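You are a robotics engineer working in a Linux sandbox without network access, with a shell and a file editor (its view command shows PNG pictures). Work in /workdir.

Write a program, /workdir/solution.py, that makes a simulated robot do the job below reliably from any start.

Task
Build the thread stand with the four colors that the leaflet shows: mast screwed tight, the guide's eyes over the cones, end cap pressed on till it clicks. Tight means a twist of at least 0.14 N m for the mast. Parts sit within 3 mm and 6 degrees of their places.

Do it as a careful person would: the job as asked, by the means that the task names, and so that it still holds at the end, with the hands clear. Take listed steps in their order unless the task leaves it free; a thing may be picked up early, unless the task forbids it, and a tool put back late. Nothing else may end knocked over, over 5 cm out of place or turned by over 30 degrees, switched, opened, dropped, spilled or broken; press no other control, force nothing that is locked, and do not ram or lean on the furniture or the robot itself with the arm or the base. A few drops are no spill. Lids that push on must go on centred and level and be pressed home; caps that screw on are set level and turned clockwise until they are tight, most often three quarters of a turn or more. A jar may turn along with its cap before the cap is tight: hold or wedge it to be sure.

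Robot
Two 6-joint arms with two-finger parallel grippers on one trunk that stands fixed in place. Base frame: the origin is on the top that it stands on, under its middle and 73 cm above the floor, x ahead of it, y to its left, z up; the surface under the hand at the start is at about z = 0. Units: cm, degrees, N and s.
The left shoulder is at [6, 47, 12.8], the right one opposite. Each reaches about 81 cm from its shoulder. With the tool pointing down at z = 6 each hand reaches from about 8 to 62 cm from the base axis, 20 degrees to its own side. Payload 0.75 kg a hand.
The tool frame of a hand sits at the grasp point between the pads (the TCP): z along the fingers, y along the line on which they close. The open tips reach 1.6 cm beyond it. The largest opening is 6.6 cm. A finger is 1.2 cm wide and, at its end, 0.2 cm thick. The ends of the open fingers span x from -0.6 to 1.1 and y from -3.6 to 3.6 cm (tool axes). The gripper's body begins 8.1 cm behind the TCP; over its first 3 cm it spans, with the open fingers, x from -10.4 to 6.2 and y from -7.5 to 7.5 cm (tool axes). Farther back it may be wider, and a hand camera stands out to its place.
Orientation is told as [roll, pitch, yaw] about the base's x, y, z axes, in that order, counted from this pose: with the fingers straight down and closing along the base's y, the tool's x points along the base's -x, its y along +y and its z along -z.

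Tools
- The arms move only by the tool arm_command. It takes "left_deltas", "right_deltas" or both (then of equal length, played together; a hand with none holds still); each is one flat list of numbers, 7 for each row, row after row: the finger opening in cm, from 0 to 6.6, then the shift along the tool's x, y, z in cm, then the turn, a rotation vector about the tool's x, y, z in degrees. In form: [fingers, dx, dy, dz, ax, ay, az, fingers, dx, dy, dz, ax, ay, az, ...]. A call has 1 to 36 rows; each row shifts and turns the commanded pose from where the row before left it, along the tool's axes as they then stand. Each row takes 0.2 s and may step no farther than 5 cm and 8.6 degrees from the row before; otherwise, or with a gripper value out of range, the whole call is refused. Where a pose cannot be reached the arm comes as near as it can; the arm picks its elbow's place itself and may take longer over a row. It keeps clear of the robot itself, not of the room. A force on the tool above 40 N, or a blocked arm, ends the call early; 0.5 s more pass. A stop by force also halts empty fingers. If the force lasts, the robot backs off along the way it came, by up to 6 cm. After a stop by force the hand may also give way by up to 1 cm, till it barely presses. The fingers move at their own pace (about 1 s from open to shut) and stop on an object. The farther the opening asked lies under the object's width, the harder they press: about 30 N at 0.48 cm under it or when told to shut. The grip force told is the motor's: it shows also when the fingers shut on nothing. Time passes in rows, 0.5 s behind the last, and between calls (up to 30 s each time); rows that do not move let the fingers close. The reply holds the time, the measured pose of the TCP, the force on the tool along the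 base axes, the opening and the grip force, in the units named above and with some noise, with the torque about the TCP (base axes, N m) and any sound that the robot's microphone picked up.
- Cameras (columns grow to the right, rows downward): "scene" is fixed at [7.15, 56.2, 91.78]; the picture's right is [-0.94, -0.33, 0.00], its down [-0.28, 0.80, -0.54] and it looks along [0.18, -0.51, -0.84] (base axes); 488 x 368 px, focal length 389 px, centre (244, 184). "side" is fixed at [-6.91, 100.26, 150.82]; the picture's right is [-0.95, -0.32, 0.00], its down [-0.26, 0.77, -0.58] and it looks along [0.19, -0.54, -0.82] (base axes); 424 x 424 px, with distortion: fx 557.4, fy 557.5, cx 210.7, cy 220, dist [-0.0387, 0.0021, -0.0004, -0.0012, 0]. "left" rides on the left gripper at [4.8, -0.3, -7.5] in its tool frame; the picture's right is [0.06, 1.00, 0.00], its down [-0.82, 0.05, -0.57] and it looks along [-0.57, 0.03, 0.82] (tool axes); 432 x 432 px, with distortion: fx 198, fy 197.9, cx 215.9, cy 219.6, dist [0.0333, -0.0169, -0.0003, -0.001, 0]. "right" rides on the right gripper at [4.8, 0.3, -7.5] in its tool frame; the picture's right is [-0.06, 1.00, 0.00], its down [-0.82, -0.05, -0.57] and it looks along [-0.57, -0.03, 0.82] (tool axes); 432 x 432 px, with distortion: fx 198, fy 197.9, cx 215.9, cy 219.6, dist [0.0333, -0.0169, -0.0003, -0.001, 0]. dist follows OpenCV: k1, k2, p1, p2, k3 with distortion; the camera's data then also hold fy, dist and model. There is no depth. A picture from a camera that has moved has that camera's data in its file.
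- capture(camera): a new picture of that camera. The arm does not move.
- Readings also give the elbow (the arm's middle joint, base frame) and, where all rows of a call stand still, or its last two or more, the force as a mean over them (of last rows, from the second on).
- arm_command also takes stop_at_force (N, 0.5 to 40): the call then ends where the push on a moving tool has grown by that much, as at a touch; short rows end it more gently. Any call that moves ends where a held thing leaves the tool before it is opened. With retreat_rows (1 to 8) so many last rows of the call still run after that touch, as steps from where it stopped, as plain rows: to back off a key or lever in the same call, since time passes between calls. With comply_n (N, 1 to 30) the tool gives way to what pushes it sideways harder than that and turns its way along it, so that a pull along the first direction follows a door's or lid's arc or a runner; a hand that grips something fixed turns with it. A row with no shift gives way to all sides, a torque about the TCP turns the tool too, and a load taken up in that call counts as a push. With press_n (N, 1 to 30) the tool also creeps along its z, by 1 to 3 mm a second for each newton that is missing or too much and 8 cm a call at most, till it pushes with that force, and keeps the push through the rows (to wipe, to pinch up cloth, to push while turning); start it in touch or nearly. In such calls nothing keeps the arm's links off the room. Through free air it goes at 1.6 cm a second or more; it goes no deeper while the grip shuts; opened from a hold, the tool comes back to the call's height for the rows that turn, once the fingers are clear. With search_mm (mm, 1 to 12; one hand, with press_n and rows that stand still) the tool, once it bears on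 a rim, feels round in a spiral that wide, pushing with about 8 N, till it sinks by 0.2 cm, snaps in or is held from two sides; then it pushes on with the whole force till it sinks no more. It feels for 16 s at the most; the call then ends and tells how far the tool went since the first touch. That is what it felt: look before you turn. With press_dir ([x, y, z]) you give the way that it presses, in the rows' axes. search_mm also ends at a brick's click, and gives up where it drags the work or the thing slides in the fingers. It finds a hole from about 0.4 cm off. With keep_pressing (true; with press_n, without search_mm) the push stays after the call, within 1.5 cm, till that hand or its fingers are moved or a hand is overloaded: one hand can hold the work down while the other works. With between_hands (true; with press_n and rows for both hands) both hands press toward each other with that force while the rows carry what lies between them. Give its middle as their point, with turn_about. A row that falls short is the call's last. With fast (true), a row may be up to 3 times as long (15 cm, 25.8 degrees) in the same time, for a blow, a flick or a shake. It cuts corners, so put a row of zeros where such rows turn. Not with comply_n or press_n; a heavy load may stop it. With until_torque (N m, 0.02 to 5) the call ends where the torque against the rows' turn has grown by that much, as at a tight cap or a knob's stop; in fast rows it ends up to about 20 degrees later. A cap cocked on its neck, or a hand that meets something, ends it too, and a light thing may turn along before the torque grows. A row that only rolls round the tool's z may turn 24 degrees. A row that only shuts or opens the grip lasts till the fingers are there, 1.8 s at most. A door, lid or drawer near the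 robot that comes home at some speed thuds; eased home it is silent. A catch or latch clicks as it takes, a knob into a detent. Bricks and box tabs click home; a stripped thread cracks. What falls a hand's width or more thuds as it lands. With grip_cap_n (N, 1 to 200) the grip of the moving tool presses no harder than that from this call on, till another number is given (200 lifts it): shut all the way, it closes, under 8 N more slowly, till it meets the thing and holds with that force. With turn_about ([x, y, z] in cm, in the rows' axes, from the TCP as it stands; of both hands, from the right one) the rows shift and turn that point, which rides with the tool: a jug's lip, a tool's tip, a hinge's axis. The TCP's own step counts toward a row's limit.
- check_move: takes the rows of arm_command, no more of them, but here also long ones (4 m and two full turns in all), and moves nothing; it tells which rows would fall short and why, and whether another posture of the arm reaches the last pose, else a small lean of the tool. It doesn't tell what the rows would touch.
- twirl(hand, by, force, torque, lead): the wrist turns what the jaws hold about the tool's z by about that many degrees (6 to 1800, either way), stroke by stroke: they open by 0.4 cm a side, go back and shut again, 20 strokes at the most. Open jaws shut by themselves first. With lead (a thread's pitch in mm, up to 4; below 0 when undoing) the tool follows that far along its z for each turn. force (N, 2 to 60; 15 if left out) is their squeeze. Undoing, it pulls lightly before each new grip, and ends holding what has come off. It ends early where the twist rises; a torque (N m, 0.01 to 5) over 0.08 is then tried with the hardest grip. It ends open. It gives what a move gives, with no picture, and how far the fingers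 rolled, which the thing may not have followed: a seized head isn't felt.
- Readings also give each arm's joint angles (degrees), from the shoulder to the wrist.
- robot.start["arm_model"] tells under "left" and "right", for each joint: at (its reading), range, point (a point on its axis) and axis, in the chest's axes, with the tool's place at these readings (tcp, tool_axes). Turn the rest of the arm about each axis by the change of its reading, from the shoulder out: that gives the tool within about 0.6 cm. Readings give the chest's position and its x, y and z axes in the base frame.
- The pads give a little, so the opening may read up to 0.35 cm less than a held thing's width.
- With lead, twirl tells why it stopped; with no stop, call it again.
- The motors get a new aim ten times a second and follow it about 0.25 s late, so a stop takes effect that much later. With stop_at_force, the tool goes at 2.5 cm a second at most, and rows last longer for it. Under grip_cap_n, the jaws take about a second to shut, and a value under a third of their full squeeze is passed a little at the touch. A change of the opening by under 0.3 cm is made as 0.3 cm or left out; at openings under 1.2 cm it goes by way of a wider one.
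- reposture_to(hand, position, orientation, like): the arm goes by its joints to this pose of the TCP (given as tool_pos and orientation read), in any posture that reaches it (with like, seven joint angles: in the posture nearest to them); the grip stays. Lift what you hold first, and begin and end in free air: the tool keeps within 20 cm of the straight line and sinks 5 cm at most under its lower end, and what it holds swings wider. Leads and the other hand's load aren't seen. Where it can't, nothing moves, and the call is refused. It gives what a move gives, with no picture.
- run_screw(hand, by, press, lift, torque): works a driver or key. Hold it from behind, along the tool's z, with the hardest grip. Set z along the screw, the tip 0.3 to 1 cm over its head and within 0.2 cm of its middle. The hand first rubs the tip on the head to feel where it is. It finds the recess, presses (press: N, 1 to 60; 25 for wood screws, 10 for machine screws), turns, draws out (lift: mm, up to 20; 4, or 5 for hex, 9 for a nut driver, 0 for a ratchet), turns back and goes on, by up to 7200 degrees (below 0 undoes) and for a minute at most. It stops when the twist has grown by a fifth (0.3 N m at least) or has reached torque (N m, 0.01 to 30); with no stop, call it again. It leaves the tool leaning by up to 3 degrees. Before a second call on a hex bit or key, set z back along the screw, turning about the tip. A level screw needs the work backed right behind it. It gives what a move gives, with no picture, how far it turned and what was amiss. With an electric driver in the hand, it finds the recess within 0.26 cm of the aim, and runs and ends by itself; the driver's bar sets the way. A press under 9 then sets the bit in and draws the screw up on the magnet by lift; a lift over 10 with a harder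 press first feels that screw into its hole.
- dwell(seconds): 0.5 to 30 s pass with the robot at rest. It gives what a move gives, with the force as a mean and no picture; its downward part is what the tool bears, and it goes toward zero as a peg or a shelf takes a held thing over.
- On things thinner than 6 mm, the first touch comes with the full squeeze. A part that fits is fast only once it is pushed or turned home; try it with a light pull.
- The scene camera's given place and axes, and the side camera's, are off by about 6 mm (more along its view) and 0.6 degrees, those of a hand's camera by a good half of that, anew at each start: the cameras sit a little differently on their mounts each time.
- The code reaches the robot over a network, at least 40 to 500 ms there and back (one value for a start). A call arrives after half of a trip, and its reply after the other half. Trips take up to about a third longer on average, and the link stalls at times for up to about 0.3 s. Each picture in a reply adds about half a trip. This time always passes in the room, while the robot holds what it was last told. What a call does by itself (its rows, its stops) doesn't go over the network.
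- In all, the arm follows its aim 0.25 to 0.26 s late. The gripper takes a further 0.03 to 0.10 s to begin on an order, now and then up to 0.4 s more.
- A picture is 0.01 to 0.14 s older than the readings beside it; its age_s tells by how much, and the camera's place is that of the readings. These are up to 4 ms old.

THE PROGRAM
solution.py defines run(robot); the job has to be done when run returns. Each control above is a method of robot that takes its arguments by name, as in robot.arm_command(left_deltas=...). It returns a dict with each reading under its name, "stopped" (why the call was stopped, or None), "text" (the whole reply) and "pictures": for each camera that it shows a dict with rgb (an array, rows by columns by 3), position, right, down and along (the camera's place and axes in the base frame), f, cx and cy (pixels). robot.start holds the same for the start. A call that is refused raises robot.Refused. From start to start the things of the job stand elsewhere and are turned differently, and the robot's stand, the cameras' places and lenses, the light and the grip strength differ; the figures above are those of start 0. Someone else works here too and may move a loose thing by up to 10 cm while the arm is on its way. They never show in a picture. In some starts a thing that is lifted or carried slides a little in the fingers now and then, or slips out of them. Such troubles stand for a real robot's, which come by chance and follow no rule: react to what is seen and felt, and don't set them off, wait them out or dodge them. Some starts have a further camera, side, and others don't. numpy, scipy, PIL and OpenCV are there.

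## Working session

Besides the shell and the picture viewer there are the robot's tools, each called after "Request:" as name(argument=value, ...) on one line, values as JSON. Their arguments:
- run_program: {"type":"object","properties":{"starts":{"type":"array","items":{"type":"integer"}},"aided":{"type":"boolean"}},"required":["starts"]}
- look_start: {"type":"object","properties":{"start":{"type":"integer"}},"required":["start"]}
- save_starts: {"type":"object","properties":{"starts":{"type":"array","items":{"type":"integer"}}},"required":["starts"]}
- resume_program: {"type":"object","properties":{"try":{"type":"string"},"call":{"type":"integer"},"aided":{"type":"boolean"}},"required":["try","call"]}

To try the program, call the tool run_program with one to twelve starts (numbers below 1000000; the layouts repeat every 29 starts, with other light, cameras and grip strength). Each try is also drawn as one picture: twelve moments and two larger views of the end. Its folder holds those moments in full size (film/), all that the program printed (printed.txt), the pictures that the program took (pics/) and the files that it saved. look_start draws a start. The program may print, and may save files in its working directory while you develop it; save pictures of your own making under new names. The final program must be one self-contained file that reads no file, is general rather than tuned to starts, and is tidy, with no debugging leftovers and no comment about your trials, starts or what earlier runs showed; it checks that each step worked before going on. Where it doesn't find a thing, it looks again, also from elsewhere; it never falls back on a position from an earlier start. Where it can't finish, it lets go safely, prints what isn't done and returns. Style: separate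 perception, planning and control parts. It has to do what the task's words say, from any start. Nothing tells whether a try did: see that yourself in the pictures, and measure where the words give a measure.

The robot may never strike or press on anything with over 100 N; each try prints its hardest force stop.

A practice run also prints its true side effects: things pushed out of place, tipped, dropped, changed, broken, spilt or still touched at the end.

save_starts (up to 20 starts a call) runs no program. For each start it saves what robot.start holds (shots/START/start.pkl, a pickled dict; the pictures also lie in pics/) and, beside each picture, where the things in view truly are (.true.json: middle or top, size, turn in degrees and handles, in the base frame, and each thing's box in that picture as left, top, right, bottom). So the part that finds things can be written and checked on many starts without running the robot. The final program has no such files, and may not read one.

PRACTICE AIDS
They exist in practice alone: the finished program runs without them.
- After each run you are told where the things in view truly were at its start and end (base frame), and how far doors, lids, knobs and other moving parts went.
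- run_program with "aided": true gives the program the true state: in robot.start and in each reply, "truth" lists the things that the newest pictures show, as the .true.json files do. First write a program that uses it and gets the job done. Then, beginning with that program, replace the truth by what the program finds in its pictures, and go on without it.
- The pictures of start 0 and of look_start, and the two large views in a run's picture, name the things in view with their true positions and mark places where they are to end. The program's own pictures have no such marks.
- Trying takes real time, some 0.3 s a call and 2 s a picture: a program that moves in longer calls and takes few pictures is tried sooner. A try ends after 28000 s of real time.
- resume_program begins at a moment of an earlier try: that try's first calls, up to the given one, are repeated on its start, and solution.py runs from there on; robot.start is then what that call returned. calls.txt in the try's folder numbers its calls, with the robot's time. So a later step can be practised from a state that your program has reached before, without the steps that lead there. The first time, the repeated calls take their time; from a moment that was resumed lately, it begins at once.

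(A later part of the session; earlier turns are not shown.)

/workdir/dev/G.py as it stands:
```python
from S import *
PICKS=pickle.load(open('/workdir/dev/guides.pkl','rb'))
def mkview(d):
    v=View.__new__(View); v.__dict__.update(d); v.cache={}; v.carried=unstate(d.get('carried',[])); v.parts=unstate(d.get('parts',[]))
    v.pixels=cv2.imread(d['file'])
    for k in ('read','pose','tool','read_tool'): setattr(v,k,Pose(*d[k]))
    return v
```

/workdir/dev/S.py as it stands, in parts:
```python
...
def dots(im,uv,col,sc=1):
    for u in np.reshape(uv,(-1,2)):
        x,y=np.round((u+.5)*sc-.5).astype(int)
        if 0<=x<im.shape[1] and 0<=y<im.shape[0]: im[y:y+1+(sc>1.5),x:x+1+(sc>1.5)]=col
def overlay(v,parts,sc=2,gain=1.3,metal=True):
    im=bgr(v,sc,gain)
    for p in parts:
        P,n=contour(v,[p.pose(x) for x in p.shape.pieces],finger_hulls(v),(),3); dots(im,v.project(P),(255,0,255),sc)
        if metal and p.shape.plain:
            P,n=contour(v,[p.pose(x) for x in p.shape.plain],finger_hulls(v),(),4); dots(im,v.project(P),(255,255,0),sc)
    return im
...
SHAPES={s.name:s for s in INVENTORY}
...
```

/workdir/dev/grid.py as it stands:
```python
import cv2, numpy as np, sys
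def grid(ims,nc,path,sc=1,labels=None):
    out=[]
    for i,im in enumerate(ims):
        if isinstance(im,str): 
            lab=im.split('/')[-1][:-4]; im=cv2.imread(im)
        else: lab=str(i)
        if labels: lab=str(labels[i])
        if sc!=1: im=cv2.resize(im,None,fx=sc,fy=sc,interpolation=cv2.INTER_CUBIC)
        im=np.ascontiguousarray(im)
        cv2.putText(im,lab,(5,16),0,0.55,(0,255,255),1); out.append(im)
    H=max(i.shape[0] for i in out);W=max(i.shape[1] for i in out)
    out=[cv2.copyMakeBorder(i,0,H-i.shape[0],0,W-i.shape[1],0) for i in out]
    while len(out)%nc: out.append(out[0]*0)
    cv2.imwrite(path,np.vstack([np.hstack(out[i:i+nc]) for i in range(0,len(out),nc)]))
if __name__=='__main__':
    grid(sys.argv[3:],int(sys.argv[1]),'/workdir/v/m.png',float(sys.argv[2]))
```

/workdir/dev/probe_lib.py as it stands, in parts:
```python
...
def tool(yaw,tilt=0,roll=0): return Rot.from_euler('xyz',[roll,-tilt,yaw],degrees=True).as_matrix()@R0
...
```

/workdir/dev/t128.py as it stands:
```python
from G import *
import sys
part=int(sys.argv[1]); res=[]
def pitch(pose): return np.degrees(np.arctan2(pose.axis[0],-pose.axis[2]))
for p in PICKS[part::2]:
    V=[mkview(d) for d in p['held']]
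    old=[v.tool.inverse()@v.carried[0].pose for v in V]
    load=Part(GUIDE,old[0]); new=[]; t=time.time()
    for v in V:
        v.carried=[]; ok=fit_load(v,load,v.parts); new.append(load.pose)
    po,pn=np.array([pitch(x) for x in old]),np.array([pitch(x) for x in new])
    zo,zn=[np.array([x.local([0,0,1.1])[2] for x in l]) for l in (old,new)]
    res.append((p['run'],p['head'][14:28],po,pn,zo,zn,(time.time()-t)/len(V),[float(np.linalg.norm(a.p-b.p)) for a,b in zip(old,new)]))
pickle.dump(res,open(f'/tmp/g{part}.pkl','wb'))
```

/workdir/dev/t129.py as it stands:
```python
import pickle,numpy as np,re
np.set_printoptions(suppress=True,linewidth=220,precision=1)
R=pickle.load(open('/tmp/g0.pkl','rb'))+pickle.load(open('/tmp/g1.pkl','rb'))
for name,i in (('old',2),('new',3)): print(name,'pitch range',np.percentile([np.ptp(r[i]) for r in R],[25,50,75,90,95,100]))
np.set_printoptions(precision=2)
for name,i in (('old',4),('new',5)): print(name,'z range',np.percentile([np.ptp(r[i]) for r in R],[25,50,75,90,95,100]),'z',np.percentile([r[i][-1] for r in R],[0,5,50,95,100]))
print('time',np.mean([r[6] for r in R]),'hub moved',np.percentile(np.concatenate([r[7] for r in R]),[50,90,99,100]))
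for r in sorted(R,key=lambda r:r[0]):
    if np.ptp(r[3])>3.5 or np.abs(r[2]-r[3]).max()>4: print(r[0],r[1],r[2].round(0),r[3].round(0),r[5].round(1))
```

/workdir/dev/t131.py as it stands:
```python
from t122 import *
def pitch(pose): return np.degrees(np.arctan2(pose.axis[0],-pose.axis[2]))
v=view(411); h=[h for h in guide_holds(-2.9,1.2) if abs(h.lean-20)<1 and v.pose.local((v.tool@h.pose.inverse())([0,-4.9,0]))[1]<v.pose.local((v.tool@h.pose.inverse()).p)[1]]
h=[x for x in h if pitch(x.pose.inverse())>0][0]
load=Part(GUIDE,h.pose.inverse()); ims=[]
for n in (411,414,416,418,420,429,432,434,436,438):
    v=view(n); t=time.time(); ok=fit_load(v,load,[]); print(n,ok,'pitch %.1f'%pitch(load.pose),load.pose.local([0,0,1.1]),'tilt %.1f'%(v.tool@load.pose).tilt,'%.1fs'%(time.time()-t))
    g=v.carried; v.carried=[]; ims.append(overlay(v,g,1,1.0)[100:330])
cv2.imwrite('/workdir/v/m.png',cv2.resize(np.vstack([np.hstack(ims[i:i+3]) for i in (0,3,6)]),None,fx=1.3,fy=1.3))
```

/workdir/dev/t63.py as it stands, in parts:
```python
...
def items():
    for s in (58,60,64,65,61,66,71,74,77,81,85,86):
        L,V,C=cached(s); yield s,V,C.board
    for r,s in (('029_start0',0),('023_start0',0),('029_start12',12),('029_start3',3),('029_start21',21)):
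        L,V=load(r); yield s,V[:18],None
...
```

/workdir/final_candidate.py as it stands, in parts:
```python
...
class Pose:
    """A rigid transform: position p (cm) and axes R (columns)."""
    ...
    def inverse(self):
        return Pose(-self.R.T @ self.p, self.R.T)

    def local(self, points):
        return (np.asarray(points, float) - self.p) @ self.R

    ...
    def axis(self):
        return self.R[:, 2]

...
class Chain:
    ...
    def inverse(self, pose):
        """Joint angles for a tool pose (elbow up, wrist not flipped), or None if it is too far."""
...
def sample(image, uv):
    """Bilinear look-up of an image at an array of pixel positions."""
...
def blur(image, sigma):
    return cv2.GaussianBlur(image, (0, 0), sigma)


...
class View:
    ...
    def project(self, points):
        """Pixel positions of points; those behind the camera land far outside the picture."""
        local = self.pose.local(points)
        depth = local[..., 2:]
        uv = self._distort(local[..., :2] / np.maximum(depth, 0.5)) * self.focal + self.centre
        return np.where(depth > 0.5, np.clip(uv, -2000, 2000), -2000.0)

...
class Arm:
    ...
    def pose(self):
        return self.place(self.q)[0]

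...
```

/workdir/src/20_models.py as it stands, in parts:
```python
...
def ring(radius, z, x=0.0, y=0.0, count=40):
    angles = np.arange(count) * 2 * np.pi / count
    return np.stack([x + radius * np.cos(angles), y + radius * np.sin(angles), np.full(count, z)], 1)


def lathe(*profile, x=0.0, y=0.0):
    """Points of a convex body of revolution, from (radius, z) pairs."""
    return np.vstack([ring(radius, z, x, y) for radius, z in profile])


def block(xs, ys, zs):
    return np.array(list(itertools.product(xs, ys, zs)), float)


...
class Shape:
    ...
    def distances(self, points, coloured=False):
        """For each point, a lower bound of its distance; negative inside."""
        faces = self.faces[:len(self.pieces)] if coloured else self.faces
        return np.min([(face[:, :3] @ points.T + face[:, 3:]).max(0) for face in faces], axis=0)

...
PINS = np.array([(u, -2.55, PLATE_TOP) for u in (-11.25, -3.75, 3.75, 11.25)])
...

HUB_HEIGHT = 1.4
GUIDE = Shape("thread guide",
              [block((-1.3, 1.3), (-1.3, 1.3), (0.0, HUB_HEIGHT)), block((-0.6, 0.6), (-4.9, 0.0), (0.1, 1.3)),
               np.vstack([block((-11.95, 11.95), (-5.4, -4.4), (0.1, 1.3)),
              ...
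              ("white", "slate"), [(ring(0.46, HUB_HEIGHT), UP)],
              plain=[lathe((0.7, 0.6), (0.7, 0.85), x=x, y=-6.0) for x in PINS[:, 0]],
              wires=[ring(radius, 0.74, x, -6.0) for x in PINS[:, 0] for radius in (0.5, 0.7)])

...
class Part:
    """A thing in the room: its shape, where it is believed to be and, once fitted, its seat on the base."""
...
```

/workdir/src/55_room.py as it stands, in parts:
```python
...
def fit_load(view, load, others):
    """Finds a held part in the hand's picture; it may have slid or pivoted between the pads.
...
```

```bash
cd /workdir/dev; cat > t132.py <<'EOF'
from G import *
def pitch(pose): return np.degrees(np.arctan2(pose.axis[0],-pose.axis[2]))
def draw(v,pose):
    v.carried=[]; im=overlay(v,[Part(GUIDE,pose)],2,1.0,False)
    for w in GUIDE.wires: dots(im,v.project(pose(w)),(255,255,0),2)
    return im[160:600]
rows=[]
for run,k,j in (('059_start170',0,1),('059_start179',0,1),('048_start151',0,4)):
    p=[p for p in PICKS if p['run']==run][k]; V=[mkview(d) for d in p['held']]
    load=Part(GUIDE,V[j-1].tool.inverse()@V[j-1].carried[0].pose); v=V[j]; old=v.carried[0].pose; v.carried=[]
    fit_load(v,load,v.parts); print(run,pitch(v.tool.inverse()@old),pitch(load.pose),v.opening)
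    rows.append(np.hstack([draw(v,old),draw(v,v.tool@load.pose)]))
cv2.imwrite('/workdir/v/m.png',np.vstack(rows))
EOF
OMP_NUM_THREADS=1 python3 t132.py
```

```text
059_start170 26.80507462365459 1.4441126714763666 1.1
059_start179 -8.857454907587137 -5.4824099878506845 1.09
048_start151 -8.978501638244545 -6.209906895169369 1.09
```

View /workdir/v/m.png

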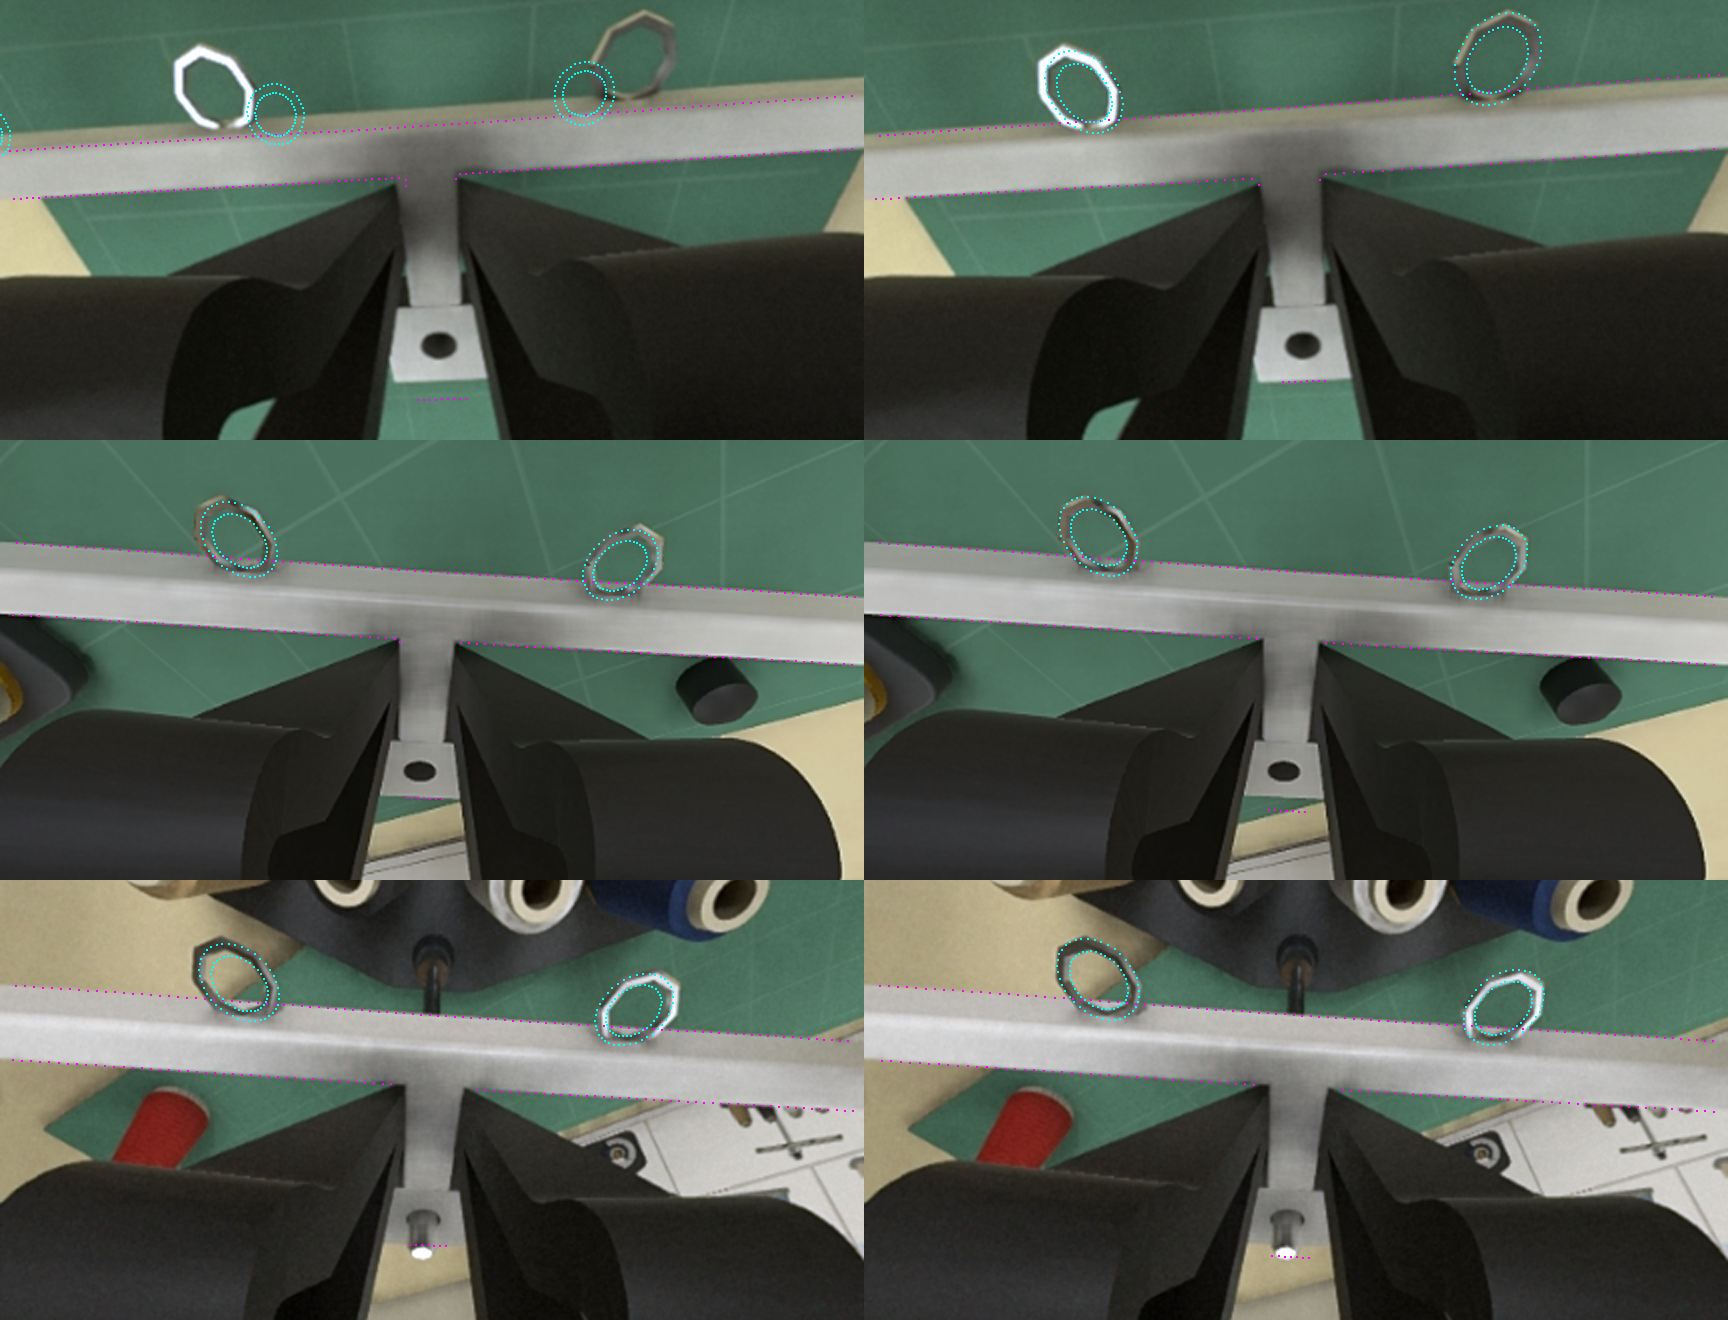

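```bash
cd /workdir/dev; cat > t133.py <<'EOF'
from G import *
from scipy.optimize import minimize
def pitch(pose): return np.degrees(np.arctan2(pose.axis[0],-pose.axis[2]))
res=[]
for p in PICKS:
    v=mkview(p['held'][0]); pose=v.carried[0].pose; v.carried=[]
    if pose.local(v.pose.p)[1]>pose.local(v.tool([0,0,-7.5]))[1]: continue
    im=blur(v.colour,0.7); ratio=np.clip((im[...,0]+2)/(im[...,1]+2),0.6,1.0).astype(np.float32)
    offs=[]
    for ex in (-3.75,3.75):
        loc=ring(.6,.74,ex,-6.0,32); loc=loc[loc[:,1]<-6.15]
        g=block(np.arange(-.4,.41,.02),np.arange(-.4,.41,.02),(0,))
        uv=v.project(pose(loc[None]+g[:,None])); s=sample(ratio,uv).mean(1)
        offs.append(np.r_[g[s.argmax()][:2],s.max()])
    if min(o[2] for o in offs)<.93: continue
    cam=pose.local(v.pose.p)
    # eye displaced by (dy,dz): seen displaced in its plane by -dz*(cam-eye)/height
    h=cam[2]-.74; wide=(offs[1][0]-offs[0][0])/2; dz=wide/3.75*h; dy=(offs[0][1]+offs[1][1])/2+dz*(cam[1]+6)/h
    res.append((pitch(v.tool.inverse()@pose),v.opening,v.hand=='left',(offs[1][0]+offs[0][0])/2,dz,dy,cam[1],cam[2]))
res=np.array(res); print(len(res))
for key in sorted({(round(r[0]/10)*10,r[1]>2) for r in res}):
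    a=res[(np.round(res[:,0]/10)*10==key[0])&((res[:,1]>2)==key[1])]; print(key,len(a),'mean',a[:,3:].mean(0),'sd',a[:,3:6].std(0))
print(np.median(res[:,3:6],0))
EOF
OMP_NUM_THREADS=1 python3 t133.py
```

```text
56
(-20, np.False_) 2 mean [-0.01  0.09 -0.13 -9.89  7.34] sd [0.   0.01 0.  ]
(-10, np.False_) 20 mean [-0.01  0.12 -0.09 -8.98  8.46] sd [0.02 0.02 0.01]
(-10, np.True_) 5 mean [-0.04  0.21 -0.11 -6.41  8.44] sd [0.07 0.13 0.07]
(0, np.False_) 20 mean [ 0.    0.15 -0.06 -7.54  9.3 ] sd [0.01 0.03 0.01]
(10, np.False_) 5 mean [ 0.    0.08 -0.04 -6.07 10.2 ] sd [0.01 0.04 0.01]
(20, np.False_) 4 mean [ 0.02  0.01 -0.03 -4.37 10.27] sd [0.01 0.04 0.  ]
[ 0.    0.13 -0.07]
```

```bash
cd /workdir; python3 - <<'EOF'
def sub(f,a,b):
    s=open(f).read(); assert s.count(a)==1,(f,a,s.count(a)); open(f,'w').write(s.replace(a,b))
sub('src/20_models.py','''              plain=[lathe((0.7, 0.6), (0.7, 0.85), x=x, y=-6.0) for x in PINS[:, 0]],
              wires=[ring(radius, 0.74, x, -6.0) for x in PINS[:, 0] for radius in (0.5, 0.7)])''',
'''              plain=[lathe((0.7, 0.6), (0.7, 0.85), x=x, y=y) for x, y in EYES],
              wires=[ring(radius, 0.76, x, y) for x, y in EYES for radius in (0.52, 0.69)])''')
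sub('src/20_models.py','''HUB_HEIGHT = 1.4
''','''HUB_HEIGHT = 1.4
EYES = [(x, -6.04) for x in (-11.3, -3.8, 3.8, 11.3)]
''')
EOF
cd dev; sed -i 's/^for p in PICKS\[part::2\]:/def barside(p):\n    d=p["held"][0]; g=Pose(*d["carried"][0][1]); return g.local(d["pose"][0])[1]<g.local(Pose(*d["tool"])([0,0,-7.5]))[1]\nfor p in list(filter(barside,PICKS))[part::2]:/' t128.py; (OMP_NUM_THREADS=1 timeout 560 python3 t128.py 0 & OMP_NUM_THREADS=1 timeout 560 python3 t128.py 1; wait); python3 t129.py
```

```text
old pitch range [ 0.1  0.1  0.3  1.5  2.8 25. ]
new pitch range [0.1 0.2 0.6 1.  2.7 7.5]
old z range [0.04 0.06 0.09 0.15 0.25 1.19] z [0.58 0.64 0.78 0.98 1.87]
new z range [0.03 0.06 0.08 0.19 0.23 0.29] z [0.58 0.61 0.75 0.97 1.06]
time 3.2095168719837326 hub moved [0.03 0.06 0.22 0.66]
039_start116 left lean 10 p [-9. -3. -3. -3. -3. -2. -2. -2. -2.] [-9. -3. -3. -3. -3. -2. -2. -2. -2.] [0.7 0.9 1.  0.9 0.9 0.9 0.9 0.9 0.9]
059_start170 right lean 0 p [ 2. 27.] [2. 2.] [0.7 0.7]
```

```bash
cd /workdir/dev; cat > t134.py <<'EOF'
from S import *
import collections
C=collections.defaultdict(list)
for f in sorted(glob.glob('/workdir/runs/0[345]*/log.pkl')):
    run=f.split('/')[3]
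    if int(run[:3])<38: continue
    L=pickle.load(open(f,'rb'))
    for d in L['views']:
        for n,p,s in d.get('carried',[]):
            rel=Pose(*d['tool']).inverse()@Pose(*p); sh=SHAPES[n]
            C['cone' if n.endswith(' cone') else n].append((int(np.sum(sh.distances(rel.local(PAD))<0)),run,d['index']))
for n,l in C.items():
    print(n,len(l),sorted(collections.Counter(x[0] for x in l).items())[:9]); print('    ',sorted(l)[:10])
EOF
OMP_NUM_THREADS=1 python3 t134.py; cat >> t131.py <<'EOF'
EOF
sed -i "s/'%.1fs'%(time.time()-t))/np.sum(GUIDE.distances(load.pose.local(PAD))<0))/" t131.py; OMP_NUM_THREADS=1 python3 t131.py
```

```text
cone holder 1407 [(0, 1), (18, 12), (19, 3), (20, 1), (21, 9), (22, 3), (23, 2), (24, 552), (25, 191)]
     [(0, '039_start119', 55), (18, '039_start119', 19), (18, '039_start119', 20), (18, '039_start119', 21), (18, '040_start119', 34), (18, '040_start119', 35), (18, '040_start119', 36), (18, '040_start119', 37), (18, '040_start119', 38), (18, '043_start142', 27)]
cone 1507 [(12, 3), (14, 1), (18, 8), (21, 5), (24, 1), (27, 1489)]
     [(12, '040_start136', 82), (12, '040_start136', 84), (12, '040_start136', 85), (14, '040_start136', 83), (18, '048_start156', 67), (18, '048_start156', 68), (18, '048_start156', 69), (18, '048_start156', 70), (18, '050_start161', 55), (18, '050_start161', 56)]
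mast 736 [(0, 12), (1, 1), (3, 2), (17, 110), (18, 37), (19, 192), (20, 142), (21, 187), (22, 42)]
     [(0, '040_start127', 75), (0, '040_start127', 76), (0, '040_start127', 77), (0, '040_start127', 78), (0, '040_start127', 85), (0, '040_start127', 86), (0, '040_start127', 87), (0, '040_start127', 88), (0, '040_start127', 89), (0, '048_start156', 100)]
thread guide 538 [(1, 1), (3, 1), (5, 4), (6, 33), (7, 26), (8, 80), (9, 327), (10, 44), (11, 22)]
     [(1, '059_start170', 83), (3, '050_start169', 108), (5, '038_start111', 105), (5, '038_start111', 106), (5, '048_start146', 106), (5, '048_start146', 107), (6, '038_start103', 89), (6, '038_start111', 100), (6, '038_start111', 103), (6, '038_start111', 104)]
end cap 367 [(0, 4), (1, 1), (7, 1), (8, 7), (9, 9), (10, 8), (11, 46), (12, 208), (13, 38)]
     [(0, '038_start103', 105), (0, '038_start103', 106), (0, '038_start103', 107), (0, '038_start103', 108), (1, '050_start166', 95), (7, '039_start116', 96), (8, '039_start115', 184), (8, '039_start115', 185), (8, '039_start115', 186), (8, '039_start116', 95)]
411 True pitch 21.6 [-0.03 -3.05  0.99] tilt 1.4 8
414 True pitch 31.0 [-0.03 -2.9   1.79] tilt 11.9 1
416 True pitch 30.8 [-0.04 -2.89  1.86] tilt 11.7 1
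418 True pitch 30.9 [-0.03 -2.9   1.8 ] tilt 17.1 1
420 True pitch 30.5 [-0.04 -2.9   1.85] tilt 16.6 1
429 True pitch 39.7 [-0.05 -2.81  1.86] tilt 25.3 1
432 True pitch 46.6 [ 0.07 -2.85  1.72] tilt 31.1 2
434 True pitch 46.7 [-0.05 -2.74  1.81] tilt 31.0 1
436 True pitch 65.0 [-0.03 -2.68  1.71] tilt 49.7 3
438 True pitch 64.9 [-0.03 -2.69  1.71] tilt 49.6 3
```

```bash
cd /workdir && wc -l src/*.py && cat src/80_worker.py
```

```text
    18 src/00_head.py
   165 src/10_geometry.py
   169 src/20_models.py
   371 src/30_camera.py
   189 src/40_fit.py
   189 src/50_find.py
   196 src/55_room.py
   148 src/60_space.py
   346 src/65_plan.py
   168 src/70_control.py
   198 src/80_worker.py
   301 src/85_job.py
    18 src/90_run.py
  2476 total
# ======================================================================================
# Control: looking, picking and placing
# ======================================================================================
# Tool poses (x, y, z, yaw, lean) of the left hand, mirrored for the right one, that overlook the table.
INNER_SURVEY = [(27, 17, 30, -35, 0), (31, 19, 30, -80, -12), (30, 24, 30, 100, 0)]
OUTER_SURVEY = [(26, 20, 30, 10, 15), (35, 30, 30, -20, -7), (36, 38, 31, 80, -5), (30, 47, 31, 30, -10),
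                (38, 50, 30, -70, 12)]
PARKING = [(25, 36, 33, -20, 0), (24, 28, 35, -35, 0), (30, 44, 35, -10, 0), (32, 32, 38, -25, 0)]
EMPTY = 0.4  # fingers shut farther than this hold nothing


def mirrored(arm, spot, shift=(0, 0, 0)):
    x, y, z, yaw, lean = spot
    side = 1 if arm.hand == "left" else -1
    return tool_pose(np.array([x, side * y, z]) + shift, side * yaw, lean)


class Worker:
    """Single moves of the hands among the parts."""

    def __init__(self, robot):
        self.hands = Hands(robot)
        self.arms, self.room = self.hands.arms, Room(self.hands.calibration)

    def space(self, arm):
        return Space(self.room, arm, max(arm.grip, arm.opening), arm.load, extra=[self.hands.other(arm).cloud()])

    def travel(self, arm, pose):
        space, goal = self.space(arm), pose and arm.solve(pose)
        if goal is not None and space.gap(goal, low=True) > 0.3:
            for clearance, speed in ((3.5, 3.6), (1.5, 2.2)):
                path = space.route(arm.q, goal, clearance)
                if path is not None:
                    self.hands.follow({arm: path}, speed)
                    return
        raise Blocked(f"there is no free way for the {arm.hand} hand")

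    def slide(self, arm, *poses, speed=2.0, free=True):
        """Moves along straight lines."""
        path = [arm.line(start, goal) for start, goal in zip((arm.pose,) + poses, poses)]
        self.hands.follow({arm: np.vstack(path)}, speed, free)

    def settle(self, arm, pose, tolerance):
        """Brings the fingers to where a pose has them, within a tolerance sideways."""
        for _ in range(4):
            miss = pose.p - arm.pose.p
            if np.hypot(*miss[:2]) < tolerance and abs(miss[2]) < 0.2:
                return
            self.hands.nudge(arm, miss, (0, 0, 0))

    def park(self, arm):
        spots, space = [mirrored(arm, spot) for spot in PARKING], self.space(arm)
        if min(np.linalg.norm(arm.pose.p - spot.p) for spot in spots) > 2:
            self.travel(arm, max(spots, key=lambda spot: min(space.gap(arm.solve(spot)), 4.0)))

    def back_off(self, arm):
        space = self.space(arm)
        pose = space.backed(arm.pose) or space.backed(arm.pose, BACK_OFF / 2)
        if pose:
            self.slide(arm, pose, speed=1.6, free=False)
            arm.resume()

    def look(self, arm):
        view = self.hands.look(arm)
        if arm.load:
            if arm.opening < EMPTY:
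                raise Trouble(f"the {arm.load.shape.name} has slipped out of the fingers")
            if fit_load(view, arm.load, self.room.parts):
                arm.width = arm.opening
            arm.load.doubted = abs(arm.opening - arm.width) > 0.15 or arm.load.unseen > 1
        self.room.check(view)
        return view

    def sweep(self, arms, spots, shift, take):
        """Pictures from survey poses, which lie above everything on the table."""
        views = []
        for spot in spots:
            self.hands.follow({arm: joint_path([arm.q, arm.solve(mirrored(arm, spot, shift))]) for arm in arms}, 4.2)
            views += [take(arm) for arm in arms]
        return views

    def first_survey(self):
        """Looks over the table, calibrates the arms on the board and finds the parts."""
        hands, calibration = self.hands, self.hands.calibration
        views = [hands.picture(arm) for arm in self.arms]
        hands.follow({arm: joint_path([arm.q, arm.q - [0, 10, 0, 0, 0, 0]]) for arm in self.arms})
        for shift in ((0, 0, 0), (2, 0, 2), (-2, 0, 1)):
            views += self.sweep(self.arms, INNER_SURVEY, np.array(shift), hands.picture)
            calibration.seed_board(views)
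            views += self.sweep(self.arms, OUTER_SURVEY, shift + self.board_shift(), hands.picture)
            if calibration.solve(views) > 0.9:
                self.room.take_stock(views)
                return views
        raise Trouble("the arms can't be calibrated on the board")

    def board_shift(self):
        return np.array([0.0, np.clip(self.room.board.p[1], -10, 10), 0.0])

    def survey(self, turn, step=None):
        """Looks over the table again with the empty hands, from other places for each turn."""
        arms = [arm for arm in self.arms if not arm.load]
        shift = np.array([(0, 0, 2), (3, 0, 2), (-2, 0, 3)][turn % 3])
        for arm in sorted(self.arms, key=lambda arm: abs(arm.pose.p[1])):
            self.park(arm)
        for arm in arms:
            arm.grip = FULL_OPENING
            self.travel(arm, mirrored(arm, INNER_SURVEY[0], shift))
        views = self.sweep(arms, INNER_SURVEY, shift, self.hands.look)
        views += self.sweep(arms, OUTER_SURVEY, shift + self.board_shift(), self.hands.look)
        self.room.take_stock(views, [arm.load.shape for arm in self.arms if arm.load], step)
        return views

    def inspect(self, part):
        """Tells from close by, and from several sides, how a small part lies."""
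        arm = min(self.arms, key=lambda arm: flat_distance(arm.chain.shoulder, part.middle))
        self.park(self.hands.other(arm))
        arm.grip, views = FULL_OPENING, []
        for pose in side_views(self.space(arm), part.middle):
            self.travel(arm, pose)
            views.append(self.look(arm))
        floor = np.r_[part.middle[:2], ground_height(self.room.board, part.middle)]
        self.room.parts.remove(part)
        guessed = [part.pose] + [pose.shifted(floor) for pose in rest_poses(part.shape)]
        fit = fit_resting(views, part.shape, guessed, self.room)
        if not fit.holds():
            raise Trouble(f"the {part.shape.name} is not where it was")
        part.pose = fit.pose
        self.room.parts.append(part)

    def pick(self, part, arm, hold, tool, lift):
        """Picks a part up, unless a last look shows that it has to be planned anew."""
        self.park(self.hands.other(arm))
        arm.grip, before = hold.wide, part.pose
        self.travel(arm, self.space(arm).backed(tool))
        views = [self.look(arm)]
        if not self.room.refit(part, views) and filling(views, part.shape, part.pose, self.room.others(part))[1] < 0.45:
            raise Trouble(f"the {part.shape.name} is not where it was")
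        planned, tool = tool, part.pose @ before.inverse() @ tool
        if np.linalg.norm(tool.p - planned.p) > 1.0:
            return
        self.slide(arm, tool @ Pose((0, 0, -0.5)))
        self.settle(arm, tool, 0.18)
        self.hands.set_grip(arm, 0)
        if abs(arm.opening - hold.width) > 0.7:
            raise Trouble(f"the fingers did not close on the {part.shape.name} as they should")
        self.take_over(arm, part, tool.p)
        righted = arm.pose.turned(rotvec(swing(part.pose.axis, lift)) * (part.shape is MAST), part.pose.p)
        self.slide(arm, righted, righted.shifted(lift), speed=1.2)
        self.look(arm)

    def take_over(self, arm, part, grasped):
        """Makes a part the arm's load. The fingers have centred its point `grasped` between them."""
        self.room.parts.remove(part)
        pose = (arm.pose.inverse() @ part.pose).shifted([0, -arm.pose.local(grasped)[1], 0])
        arm.load, arm.width = Part(part.shape, pose), arm.opening

    def release(self, arm, pose):
        """Lets go of the load, which should come to rest at a pose, and sees where it is."""
        part = Part(arm.load.shape, pose)
        self.hands.relax(arm)
        arm.load = None
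        self.room.parts.append(part)
        self.hands.set_grip(arm, arm.opening + 1.5)
        arm.resume()
        self.back_off(arm)
        view = self.hands.look(arm)
        if not self.room.refit(part, [view]):
            self.room.parts.remove(part)
            raise Trouble(f"the {part.shape.name} is not where it was put")
        return view

    def put_down(self, arm, tool):
        self.travel(arm, tool.raised(LIFT))
        self.look(arm)
        ground = ground_height(self.room.board, tool.p)
        tool = tool.raised(ground - (tool @ arm.load.pose)(arm.load.shape.corners)[:, 2].min())
        self.slide(arm, tool.raised(0.6))
        self.slide(arm, tool.raised(-0.35), speed=0.5, free=False)
        pose = arm.pose @ arm.load.pose
        self.release(arm, pose if pose.tilt > 45 else flat_pose(*pose.p[:2], ground, pose.yaw))

    def recover(self):
        """After trouble: forgets a load that is gone, opens empty hands and draws them clear."""
        self.hands.send({arm: arm.still() for arm in self.arms}, grip_cap_n=200)
        for arm in self.arms:
            if arm.opening < EMPTY:
                arm.load = None
            if not arm.load and arm.grip == 0:
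                self.hands.relax(arm)
                self.hands.set_grip(arm, arm.opening + 2)
            if arm.load:
                fit_load(self.hands.look(arm), arm.load, self.room.parts)
            if arm.load and self.space(arm).gap(arm.q) < 1:
                poses = [arm.pose.raised(height) for height in np.arange(0, HANDLING[arm.load.shape].entry + 3, 0.5)]
                self.slide(arm, [pose for pose in poses if arm.solve(pose) is not None][-1], speed=1.2, free=False)
            elif not arm.load and self.space(arm).gap(arm.q) < 2.5:
                self.back_off(arm)
            arm.resume()
```

```bash
cd /workdir && cat src/85_job.py src/90_run.py
```

```text
# ======================================================================================
# Control: the assembly
# ======================================================================================
TIGHT = 0.27  # N m as read at the wrist, with its friction; the mast needs 0.14
FIRMEST_PUSH = 33.0  # N
FEELING_STEP = 0.22
ALIGNED = 1.6  # degrees between the guide's bar and the row of cones


def has_slid(before, after):
    """Whether two poses of a held part differ by more than their measuring does."""
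    change = before.inverse() @ after
    return abs(change.p[2]) > 0.4 or change.tilt > 5


class Assembler(Worker):
    """Fits the parts to the base."""

    def aim(self, arm, step):
        """Looks at the load and at what it goes onto: its pose on the seat, as this arm reckons places.
        A mast that is screwed on moves with the base."""
        room, hover, view = self.room, arm.pose, self.look(arm)
        base, support, with_base = room.one(BASE), room.one(step.support), False
        for turn, shift in enumerate(peeks(self.space(arm), view, support)):
            if turn or shift.any():
                self.slide(arm, hover, hover.shifted(shift))
                view = self.look(arm)
            if support is not base:
                with_base |= room.refit(base, [view]) and support.screwed
            if room.refit(support, [view]):
                break
        else:
            if not with_base:
                raise Trouble(f"the {step.support.name} is not where it was")
        seat = Pose(support.pose(step.on_support), base.pose.R)
        seat, held = arm.pose @ view.tool.inverse() @ seat, arm.pose @ arm.load.pose
        return Pose(seat.p, swing(held.axis, seat.axis) @ held.R) if step.shape.spins else seat

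    def feel(self, arm, foot, top, up, play):
        """Lowers the tool in small steps, keeping its point `foot` centred, past the pose `top` at which that
        meets a pin. Returns whether it went on, and how far off centre it was when it last went freely."""
        q = arm.solve(top)
        if q is None:
            raise Trouble("the pin is out of reach")
        down = arm.steer(q, foot) @ -up
        self.hands.follow({arm: np.array([arm.q, q - HOVER * down, q - 1.0 * down])}, 1.0)
        lag, pauses, offset, miss = 0.0, 5, np.zeros(3), arm.pose(foot) - top(foot)
        while lag < (0.25 if miss @ up < 0.12 else 0.7) and miss @ up > -0.5 and arm.force @ up < 20:
            height, side = miss @ up, miss - up * (miss @ up)
            if lag < 0.1 or height > 0.12:
                offset = side
            pause = pauses > 0 and np.linalg.norm(side) > 0.65 * play and 0.02 < height < 0.4
            pauses, step = pauses - pause, 0.0 if pause else FEELING_STEP
            self.hands.nudge(arm, -side - up * step, foot)
            miss = arm.pose(foot) - top(foot)
            sunk = height - miss @ up
            lag = 0.0 if sunk > 0.6 * FEELING_STEP else max(0.0, lag + 0.73 * step - sunk)
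        return miss @ up <= -0.5, offset

    def still_held(self, arm, pose):
        """Looks whether the load is at this pose in the fingers."""
        self.look(arm)
        return not (arm.load.doubted or has_slid(pose, arm.load.pose))

    def lower(self, arm, seat):
        """Takes a load that has gone onto its pin down to its seat; tells whether it got there.
        The mast is pushed on a little: beside its stud, it would sink farther."""
        before, is_mast = arm.load.pose, arm.load.shape is MAST
        if not self.still_held(arm, before):
            return False
        side = seat.local(arm.pose(before.p))[:2]
        self.slide(arm, seat @ Pose((*side, -0.3)) @ before.inverse(), speed=0.9, free=False)
        for _ in range(2 * is_mast):
            self.slide(arm, arm.pose.shifted(-0.4 * seat.axis), speed=0.9, free=False)
        height = seat.local(arm.pose(before.p))[2]
        return (abs(height) < 0.45 if is_mast else height < 0.8) and self.still_held(arm, before)

    def start_thread(self, arm):
        """Turns the mast that has just been set on its stud, so that the thread holds it upright."""
        mast = arm.pose @ arm.load.pose
        tools = strokes(Space(self.room, arm, arm.opening), mast.shifted(-0.15 * mast.axis), arm.load.pose.inverse())[0]
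        if len(tools) > 1:
            path = np.array([arm.solve(tool) for tool in tools[:17]])
            self.hands.follow({arm: path}, 3.0, free=False, until_torque=0.1)

    def insert(self, arm, step, tool):
        """Puts the load on its seat, feeling round for the pin if it misses, unless it slides in the fingers."""
        handling, up, planned = step.handling, self.room.one(BASE).pose.axis, arm.load.pose
        hover = tool.shifted(up * (handling.entry + HOVER))
        self.travel(arm, self.space(arm).drawn_in(hover.shifted(up * HOVER), (0, 0.6, 1.2, 1.8)) or hover)
        search, self.hands.heard = Search(handling.play), ""
        for _ in range(20):
            seat, aimed = self.aim(arm, step), search.likeliest()
            if arm.load.doubted or has_slid(planned, arm.load.pose):
                return
            top = (seat @ arm.load.pose.inverse()).shifted(aimed + up * handling.entry)
            on, offset = self.feel(arm, arm.load.pose.p, top, up, handling.play)
            if on and self.lower(arm, seat):
                break
            search.missed(aimed + offset)
            self.slide(arm, arm.pose.shifted(up * (HOVER + (top.p - arm.pose.p) @ up)), speed=1.0)
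        else:
            raise Trouble(f"the {step.shape.name} does not go onto its pin")
        if step.shape is MAST:
            self.start_thread(arm)
        base = self.room.one(BASE)
        view = self.release(arm, Pose(self.room.one(step.support).pose(step.on_support), seat.R))
        self.room.refit(base, [view])

    def seated(self, step):
        """Whether the step's part is on its seat; from then on it moves with the base."""
        base = self.room.one(BASE).pose
        for part in self.room.all(step.shape):
            if step.accepts(base, part.pose):
                part.seat = base.inverse() @ part.pose
                return True
        return False

    def fetch(self, step):
        """Picks up a part for a step, in the best hold to which an arm finds a way."""
        if step.shape is CAP:
            self.inspect(self.room.one(CAP))
        planner, barred = Planner(self.room, self.arms, step), set()
        while True:
            part, arm, hold, tool = planner.grasp(barred)
            try:
                return self.pick(part, arm, hold, tool, planner.lift(part.pose))
            except Blocked:
                barred.add((part, arm, hold))

    def fit(self, step):
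        """Brings a part to its seat, from wherever it lies or is held."""
        for _ in range(8):
            if self.seated(step):
                return
            if not any(arm.load for arm in self.arms):
                self.fetch(step)
            for arm in [arm for arm in self.arms if arm.load]:
                self.park(self.hands.other(arm))
                planner, hold = Planner(self.room, self.arms, step), held(arm.load, arm.width)
                tool, final = (planner.aside(arm, hold), False) if arm.load.doubted else planner.destination(arm, hold)
                if final:
                    self.insert(arm, step, tool)
                else:
                    self.put_down(arm, tool)
        raise Trouble(f"the {step.shape.name} does not sit right")

    def straddle(self, mast):
        """Brings open fingers round the mast's collar. Returns the arm, its hold and the tool poses of a stroke."""
        room, base = self.room, self.room.one(BASE)
        arm, hold = screwing_plan(room, self.arms, mast)
        self.park(self.hands.other(arm))
        arm.grip, space = hold.wide, Space(room, arm, hold.wide, ignore=mast)
        tools = stroke(space, mast.pose, hold.pose)
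        self.travel(arm, space.backed(tools[len(tools) // 2]))
        view = self.look(arm)
        if not (room.refit(base, [view]) and room.refit(mast, [view])):
            raise Trouble("the mast is not where it was")
        tools = stroke(space, arm.pose @ view.tool.inverse() @ thread_axis(base.pose, mast.pose), hold.pose)
        if len(tools) < 3:
            raise Trouble("the mast is out of reach")
        self.slide(arm, tools[len(tools) // 2])
        return arm, hold, tools

    def tighten(self, arm, path):
        """Turns on in small steps with the hardest grip; tells whether the mast got tight.
        It gives up if the collar starts to roll out of the fingers."""
        twists, width = [], arm.opening
        for q in joint_steps(path, 2)[1:]:
            self.hands.send({arm: arm.rows([q]) + arm.still(2)})
            twists.append(-arm.torque @ arm.pose.axis)
            if arm.opening < width - 0.12 or len(twists) >= 8 and max(twists[-3:]) < 0.1:
                break
            if twists[-1] >= TIGHT or sum(twist > 0.7 * TIGHT for twist in twists) >= 4:
                return True
        return False

    def turn_mast(self, arm, hold, tools, firmly):
        """One stroke. Returns whether the mast resisted it, and how far the closing fingers were drawn aside."""
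        hands, path = self.hands, np.array([arm.solve(tool) for tool in tools])
        hands.follow({arm: np.vstack([arm.q, path[joint_distance(path, arm.q).argmin()::-1]])}, 4.2)
        self.settle(arm, tools[0], 0.12)
        hands.set_grip(arm, 0, grip_cap_n=200 if firmly else 12)
        if abs(arm.opening - hold.width) > 0.7:
            raise Trouble("the fingers did not close on the mast as they should")
        drawn, path = abs(tools[0].local(arm.pose.p)[1]), path - path[0] + arm.q
        resisted = self.tighten(arm, path) if firmly else hands.follow({arm: path}, 4.2, free=False, until_torque=0.06)
        hands.relax(arm)
        hands.set_grip(arm, hold.wide, grip_cap_n=200)
        arm.resume()
        return resisted, drawn

    def screw(self):
        """Turns the mast home stroke by stroke with a light grip, then tight with a hard one.
        If the fingers find it off their middle, the base has crept, and the hand takes aim again."""
        room, mast, base = self.room, self.room.one(MAST), self.room.one(BASE)
        arm, hold, tools = self.straddle(mast)
        snug = False
        for _ in range(40):
            resisted, drawn = self.turn_mast(arm, hold, tools, firmly=snug)
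            mast.screwed, snug = snug and resisted, resisted
            if mast.screwed:
                break
            if drawn > 0.22:
                self.back_off(arm)
                arm, hold, tools = self.straddle(mast)
        self.back_off(arm)
        room.place(mast, base.pose @ Pose(BOSS + UP * MAST_SEATED))
        view = self.look(arm)
        if not (room.refit(base, [view]) and mast.screwed):
            raise Trouble("the mast does not get tight")
        room.refit(mast, [view])

    def clicked(self):
        return "snap" in self.hands.heard or "click" in self.hands.heard

    def press_cap(self):
        """Presses on the cap's dome with the shut finger tips, harder and harder, till it clicks."""
        room, hands = self.room, self.hands
        cap, up = room.one(CAP), room.one(BASE).pose.axis
        arm, hold = touching_plan(room, self.arms, cap, DOME_HOLDS)
        self.park(hands.other(arm))
        arm.grip, tool, before = hold.wide, cap.pose @ hold.pose, cap.middle
        self.travel(arm, self.space(arm).backed(tool))
        view = self.look(arm)
        if not room.refit(cap, [view]):
            raise Trouble("the end cap is not where it was")
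        tool = arm.pose @ view.tool.inverse() @ tool.shifted(cap.middle - before + 0.2 * up)
        hands.set_grip(arm, 0)
        self.feel(arm, hold.pose.local(UP * CAP_HEIGHT), tool, up, 0.3)
        q = arm.q
        for force in range(6, 49, 3):
            if not self.clicked() and arm.force @ up < FIRMEST_PUSH:
                hands.send({arm: arm.rows([q + arm.bend(q, -force * up)]) + arm.still(2)})
        hands.relax(arm)
        self.back_off(arm)
        if not self.clicked():
            raise Trouble("the end cap does not click")

    def align_guide(self):
        """Checks that the guide's eyes are over the cones. If not, the fingers shut where its bar should be."""
        room, hands = self.room, self.hands
        guide, base = room.one(GUIDE), room.one(BASE)
        arm, hold = touching_plan(room, self.arms, guide, BAR_HOLDS)
        self.park(hands.other(arm))
        arm.grip = hold.wide
        self.travel(arm, self.space(arm).backed(guide.pose @ hold.pose))
        for tolerance in (ALIGNED, ALIGNED, ALIGNED, 2 * ALIGNED):
            view = self.look(arm)
            room.refit(base, [view])
            if not room.refit(guide, [view]):
                raise Trouble("the thread guide is not where it was")
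            if abs(guide.seat.yaw) < tolerance:
                return
            tool = arm.pose @ view.tool.inverse() @ guide.pose @ flat_pose(0, 0, 0, -guide.seat.yaw) @ hold.pose
            self.slide(arm, tool)
            self.settle(arm, tool, 0.1)
            hands.set_grip(arm, 0, grip_cap_n=8)
            hands.set_grip(arm, hold.wide, grip_cap_n=200)
            self.back_off(arm)
        raise Trouble("the guide's eyes are not over the cones")

    def do(self, step):
        self.fit(step)
        if step.shape is MAST:
            self.screw()
        elif step.shape is CAP:
            if not self.clicked():
                self.press_cap()
            self.align_guide()

    def read_leaflet(self):
        """Surveys the table until all parts are found and the leaflet's colours are plain."""
        views = self.first_survey()
        for turn in range(1, 5):
            leaflets = self.room.all(LEAFLET)
            colours = read_colours(views, leaflets[0].pose, self.room.parts) if leaflets else None
            if colours and (turn > 2 or all(len(self.room.all(shape)) >= count for shape, count in INVENTORY.items())):
                return colours
            views = views + self.survey(turn)
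        raise Trouble("the leaflet can't be read")

    def persist(self, step, troubles):
        """Does a step; after trouble it looks over the table and takes the step up from what it sees."""
        for attempt in range(6):
            try:
                if attempt:
                    self.recover()
                    self.survey(attempt - 1, step)
                return self.do(step)
            except troubles as trouble:
                print(f"{step.shape.name}: {trouble}")
        raise Trouble(f"gave up on the {step.shape.name}")

    def clear_hands(self, step):
        """Sets down what is still held for a step, and parks both arms."""
        self.recover()
        for arm in [arm for arm in self.arms if arm.load]:
            self.put_down(arm, Planner(self.room, self.arms, step).aside(arm, held(arm.load, arm.width)))
        for arm in sorted(self.arms, key=lambda arm: abs(arm.pose.p[1])):
            self.park(arm)
def run(robot):
    assembler, troubles = Assembler(robot), (Trouble, robot.Refused)
    steps = None
    try:
        colours = assembler.read_leaflet()
        print("The leaflet shows:", ", ".join(colours))
        steps = assembly_steps(colours)
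        while steps:
            assembler.persist(steps[0], troubles)
            steps.pop(0)
        print("The thread stand is built.")
    except troubles as trouble:
        left = "the whole stand" if steps is None else ", ".join(step.shape.name for step in steps)
        print(f"Stopped: {trouble}. Not done: {left}.")
    try:
        assembler.clear_hands(steps[0] if steps else None)
    except troubles as trouble:
        print(f"The hands are not parked: {trouble}.")
```

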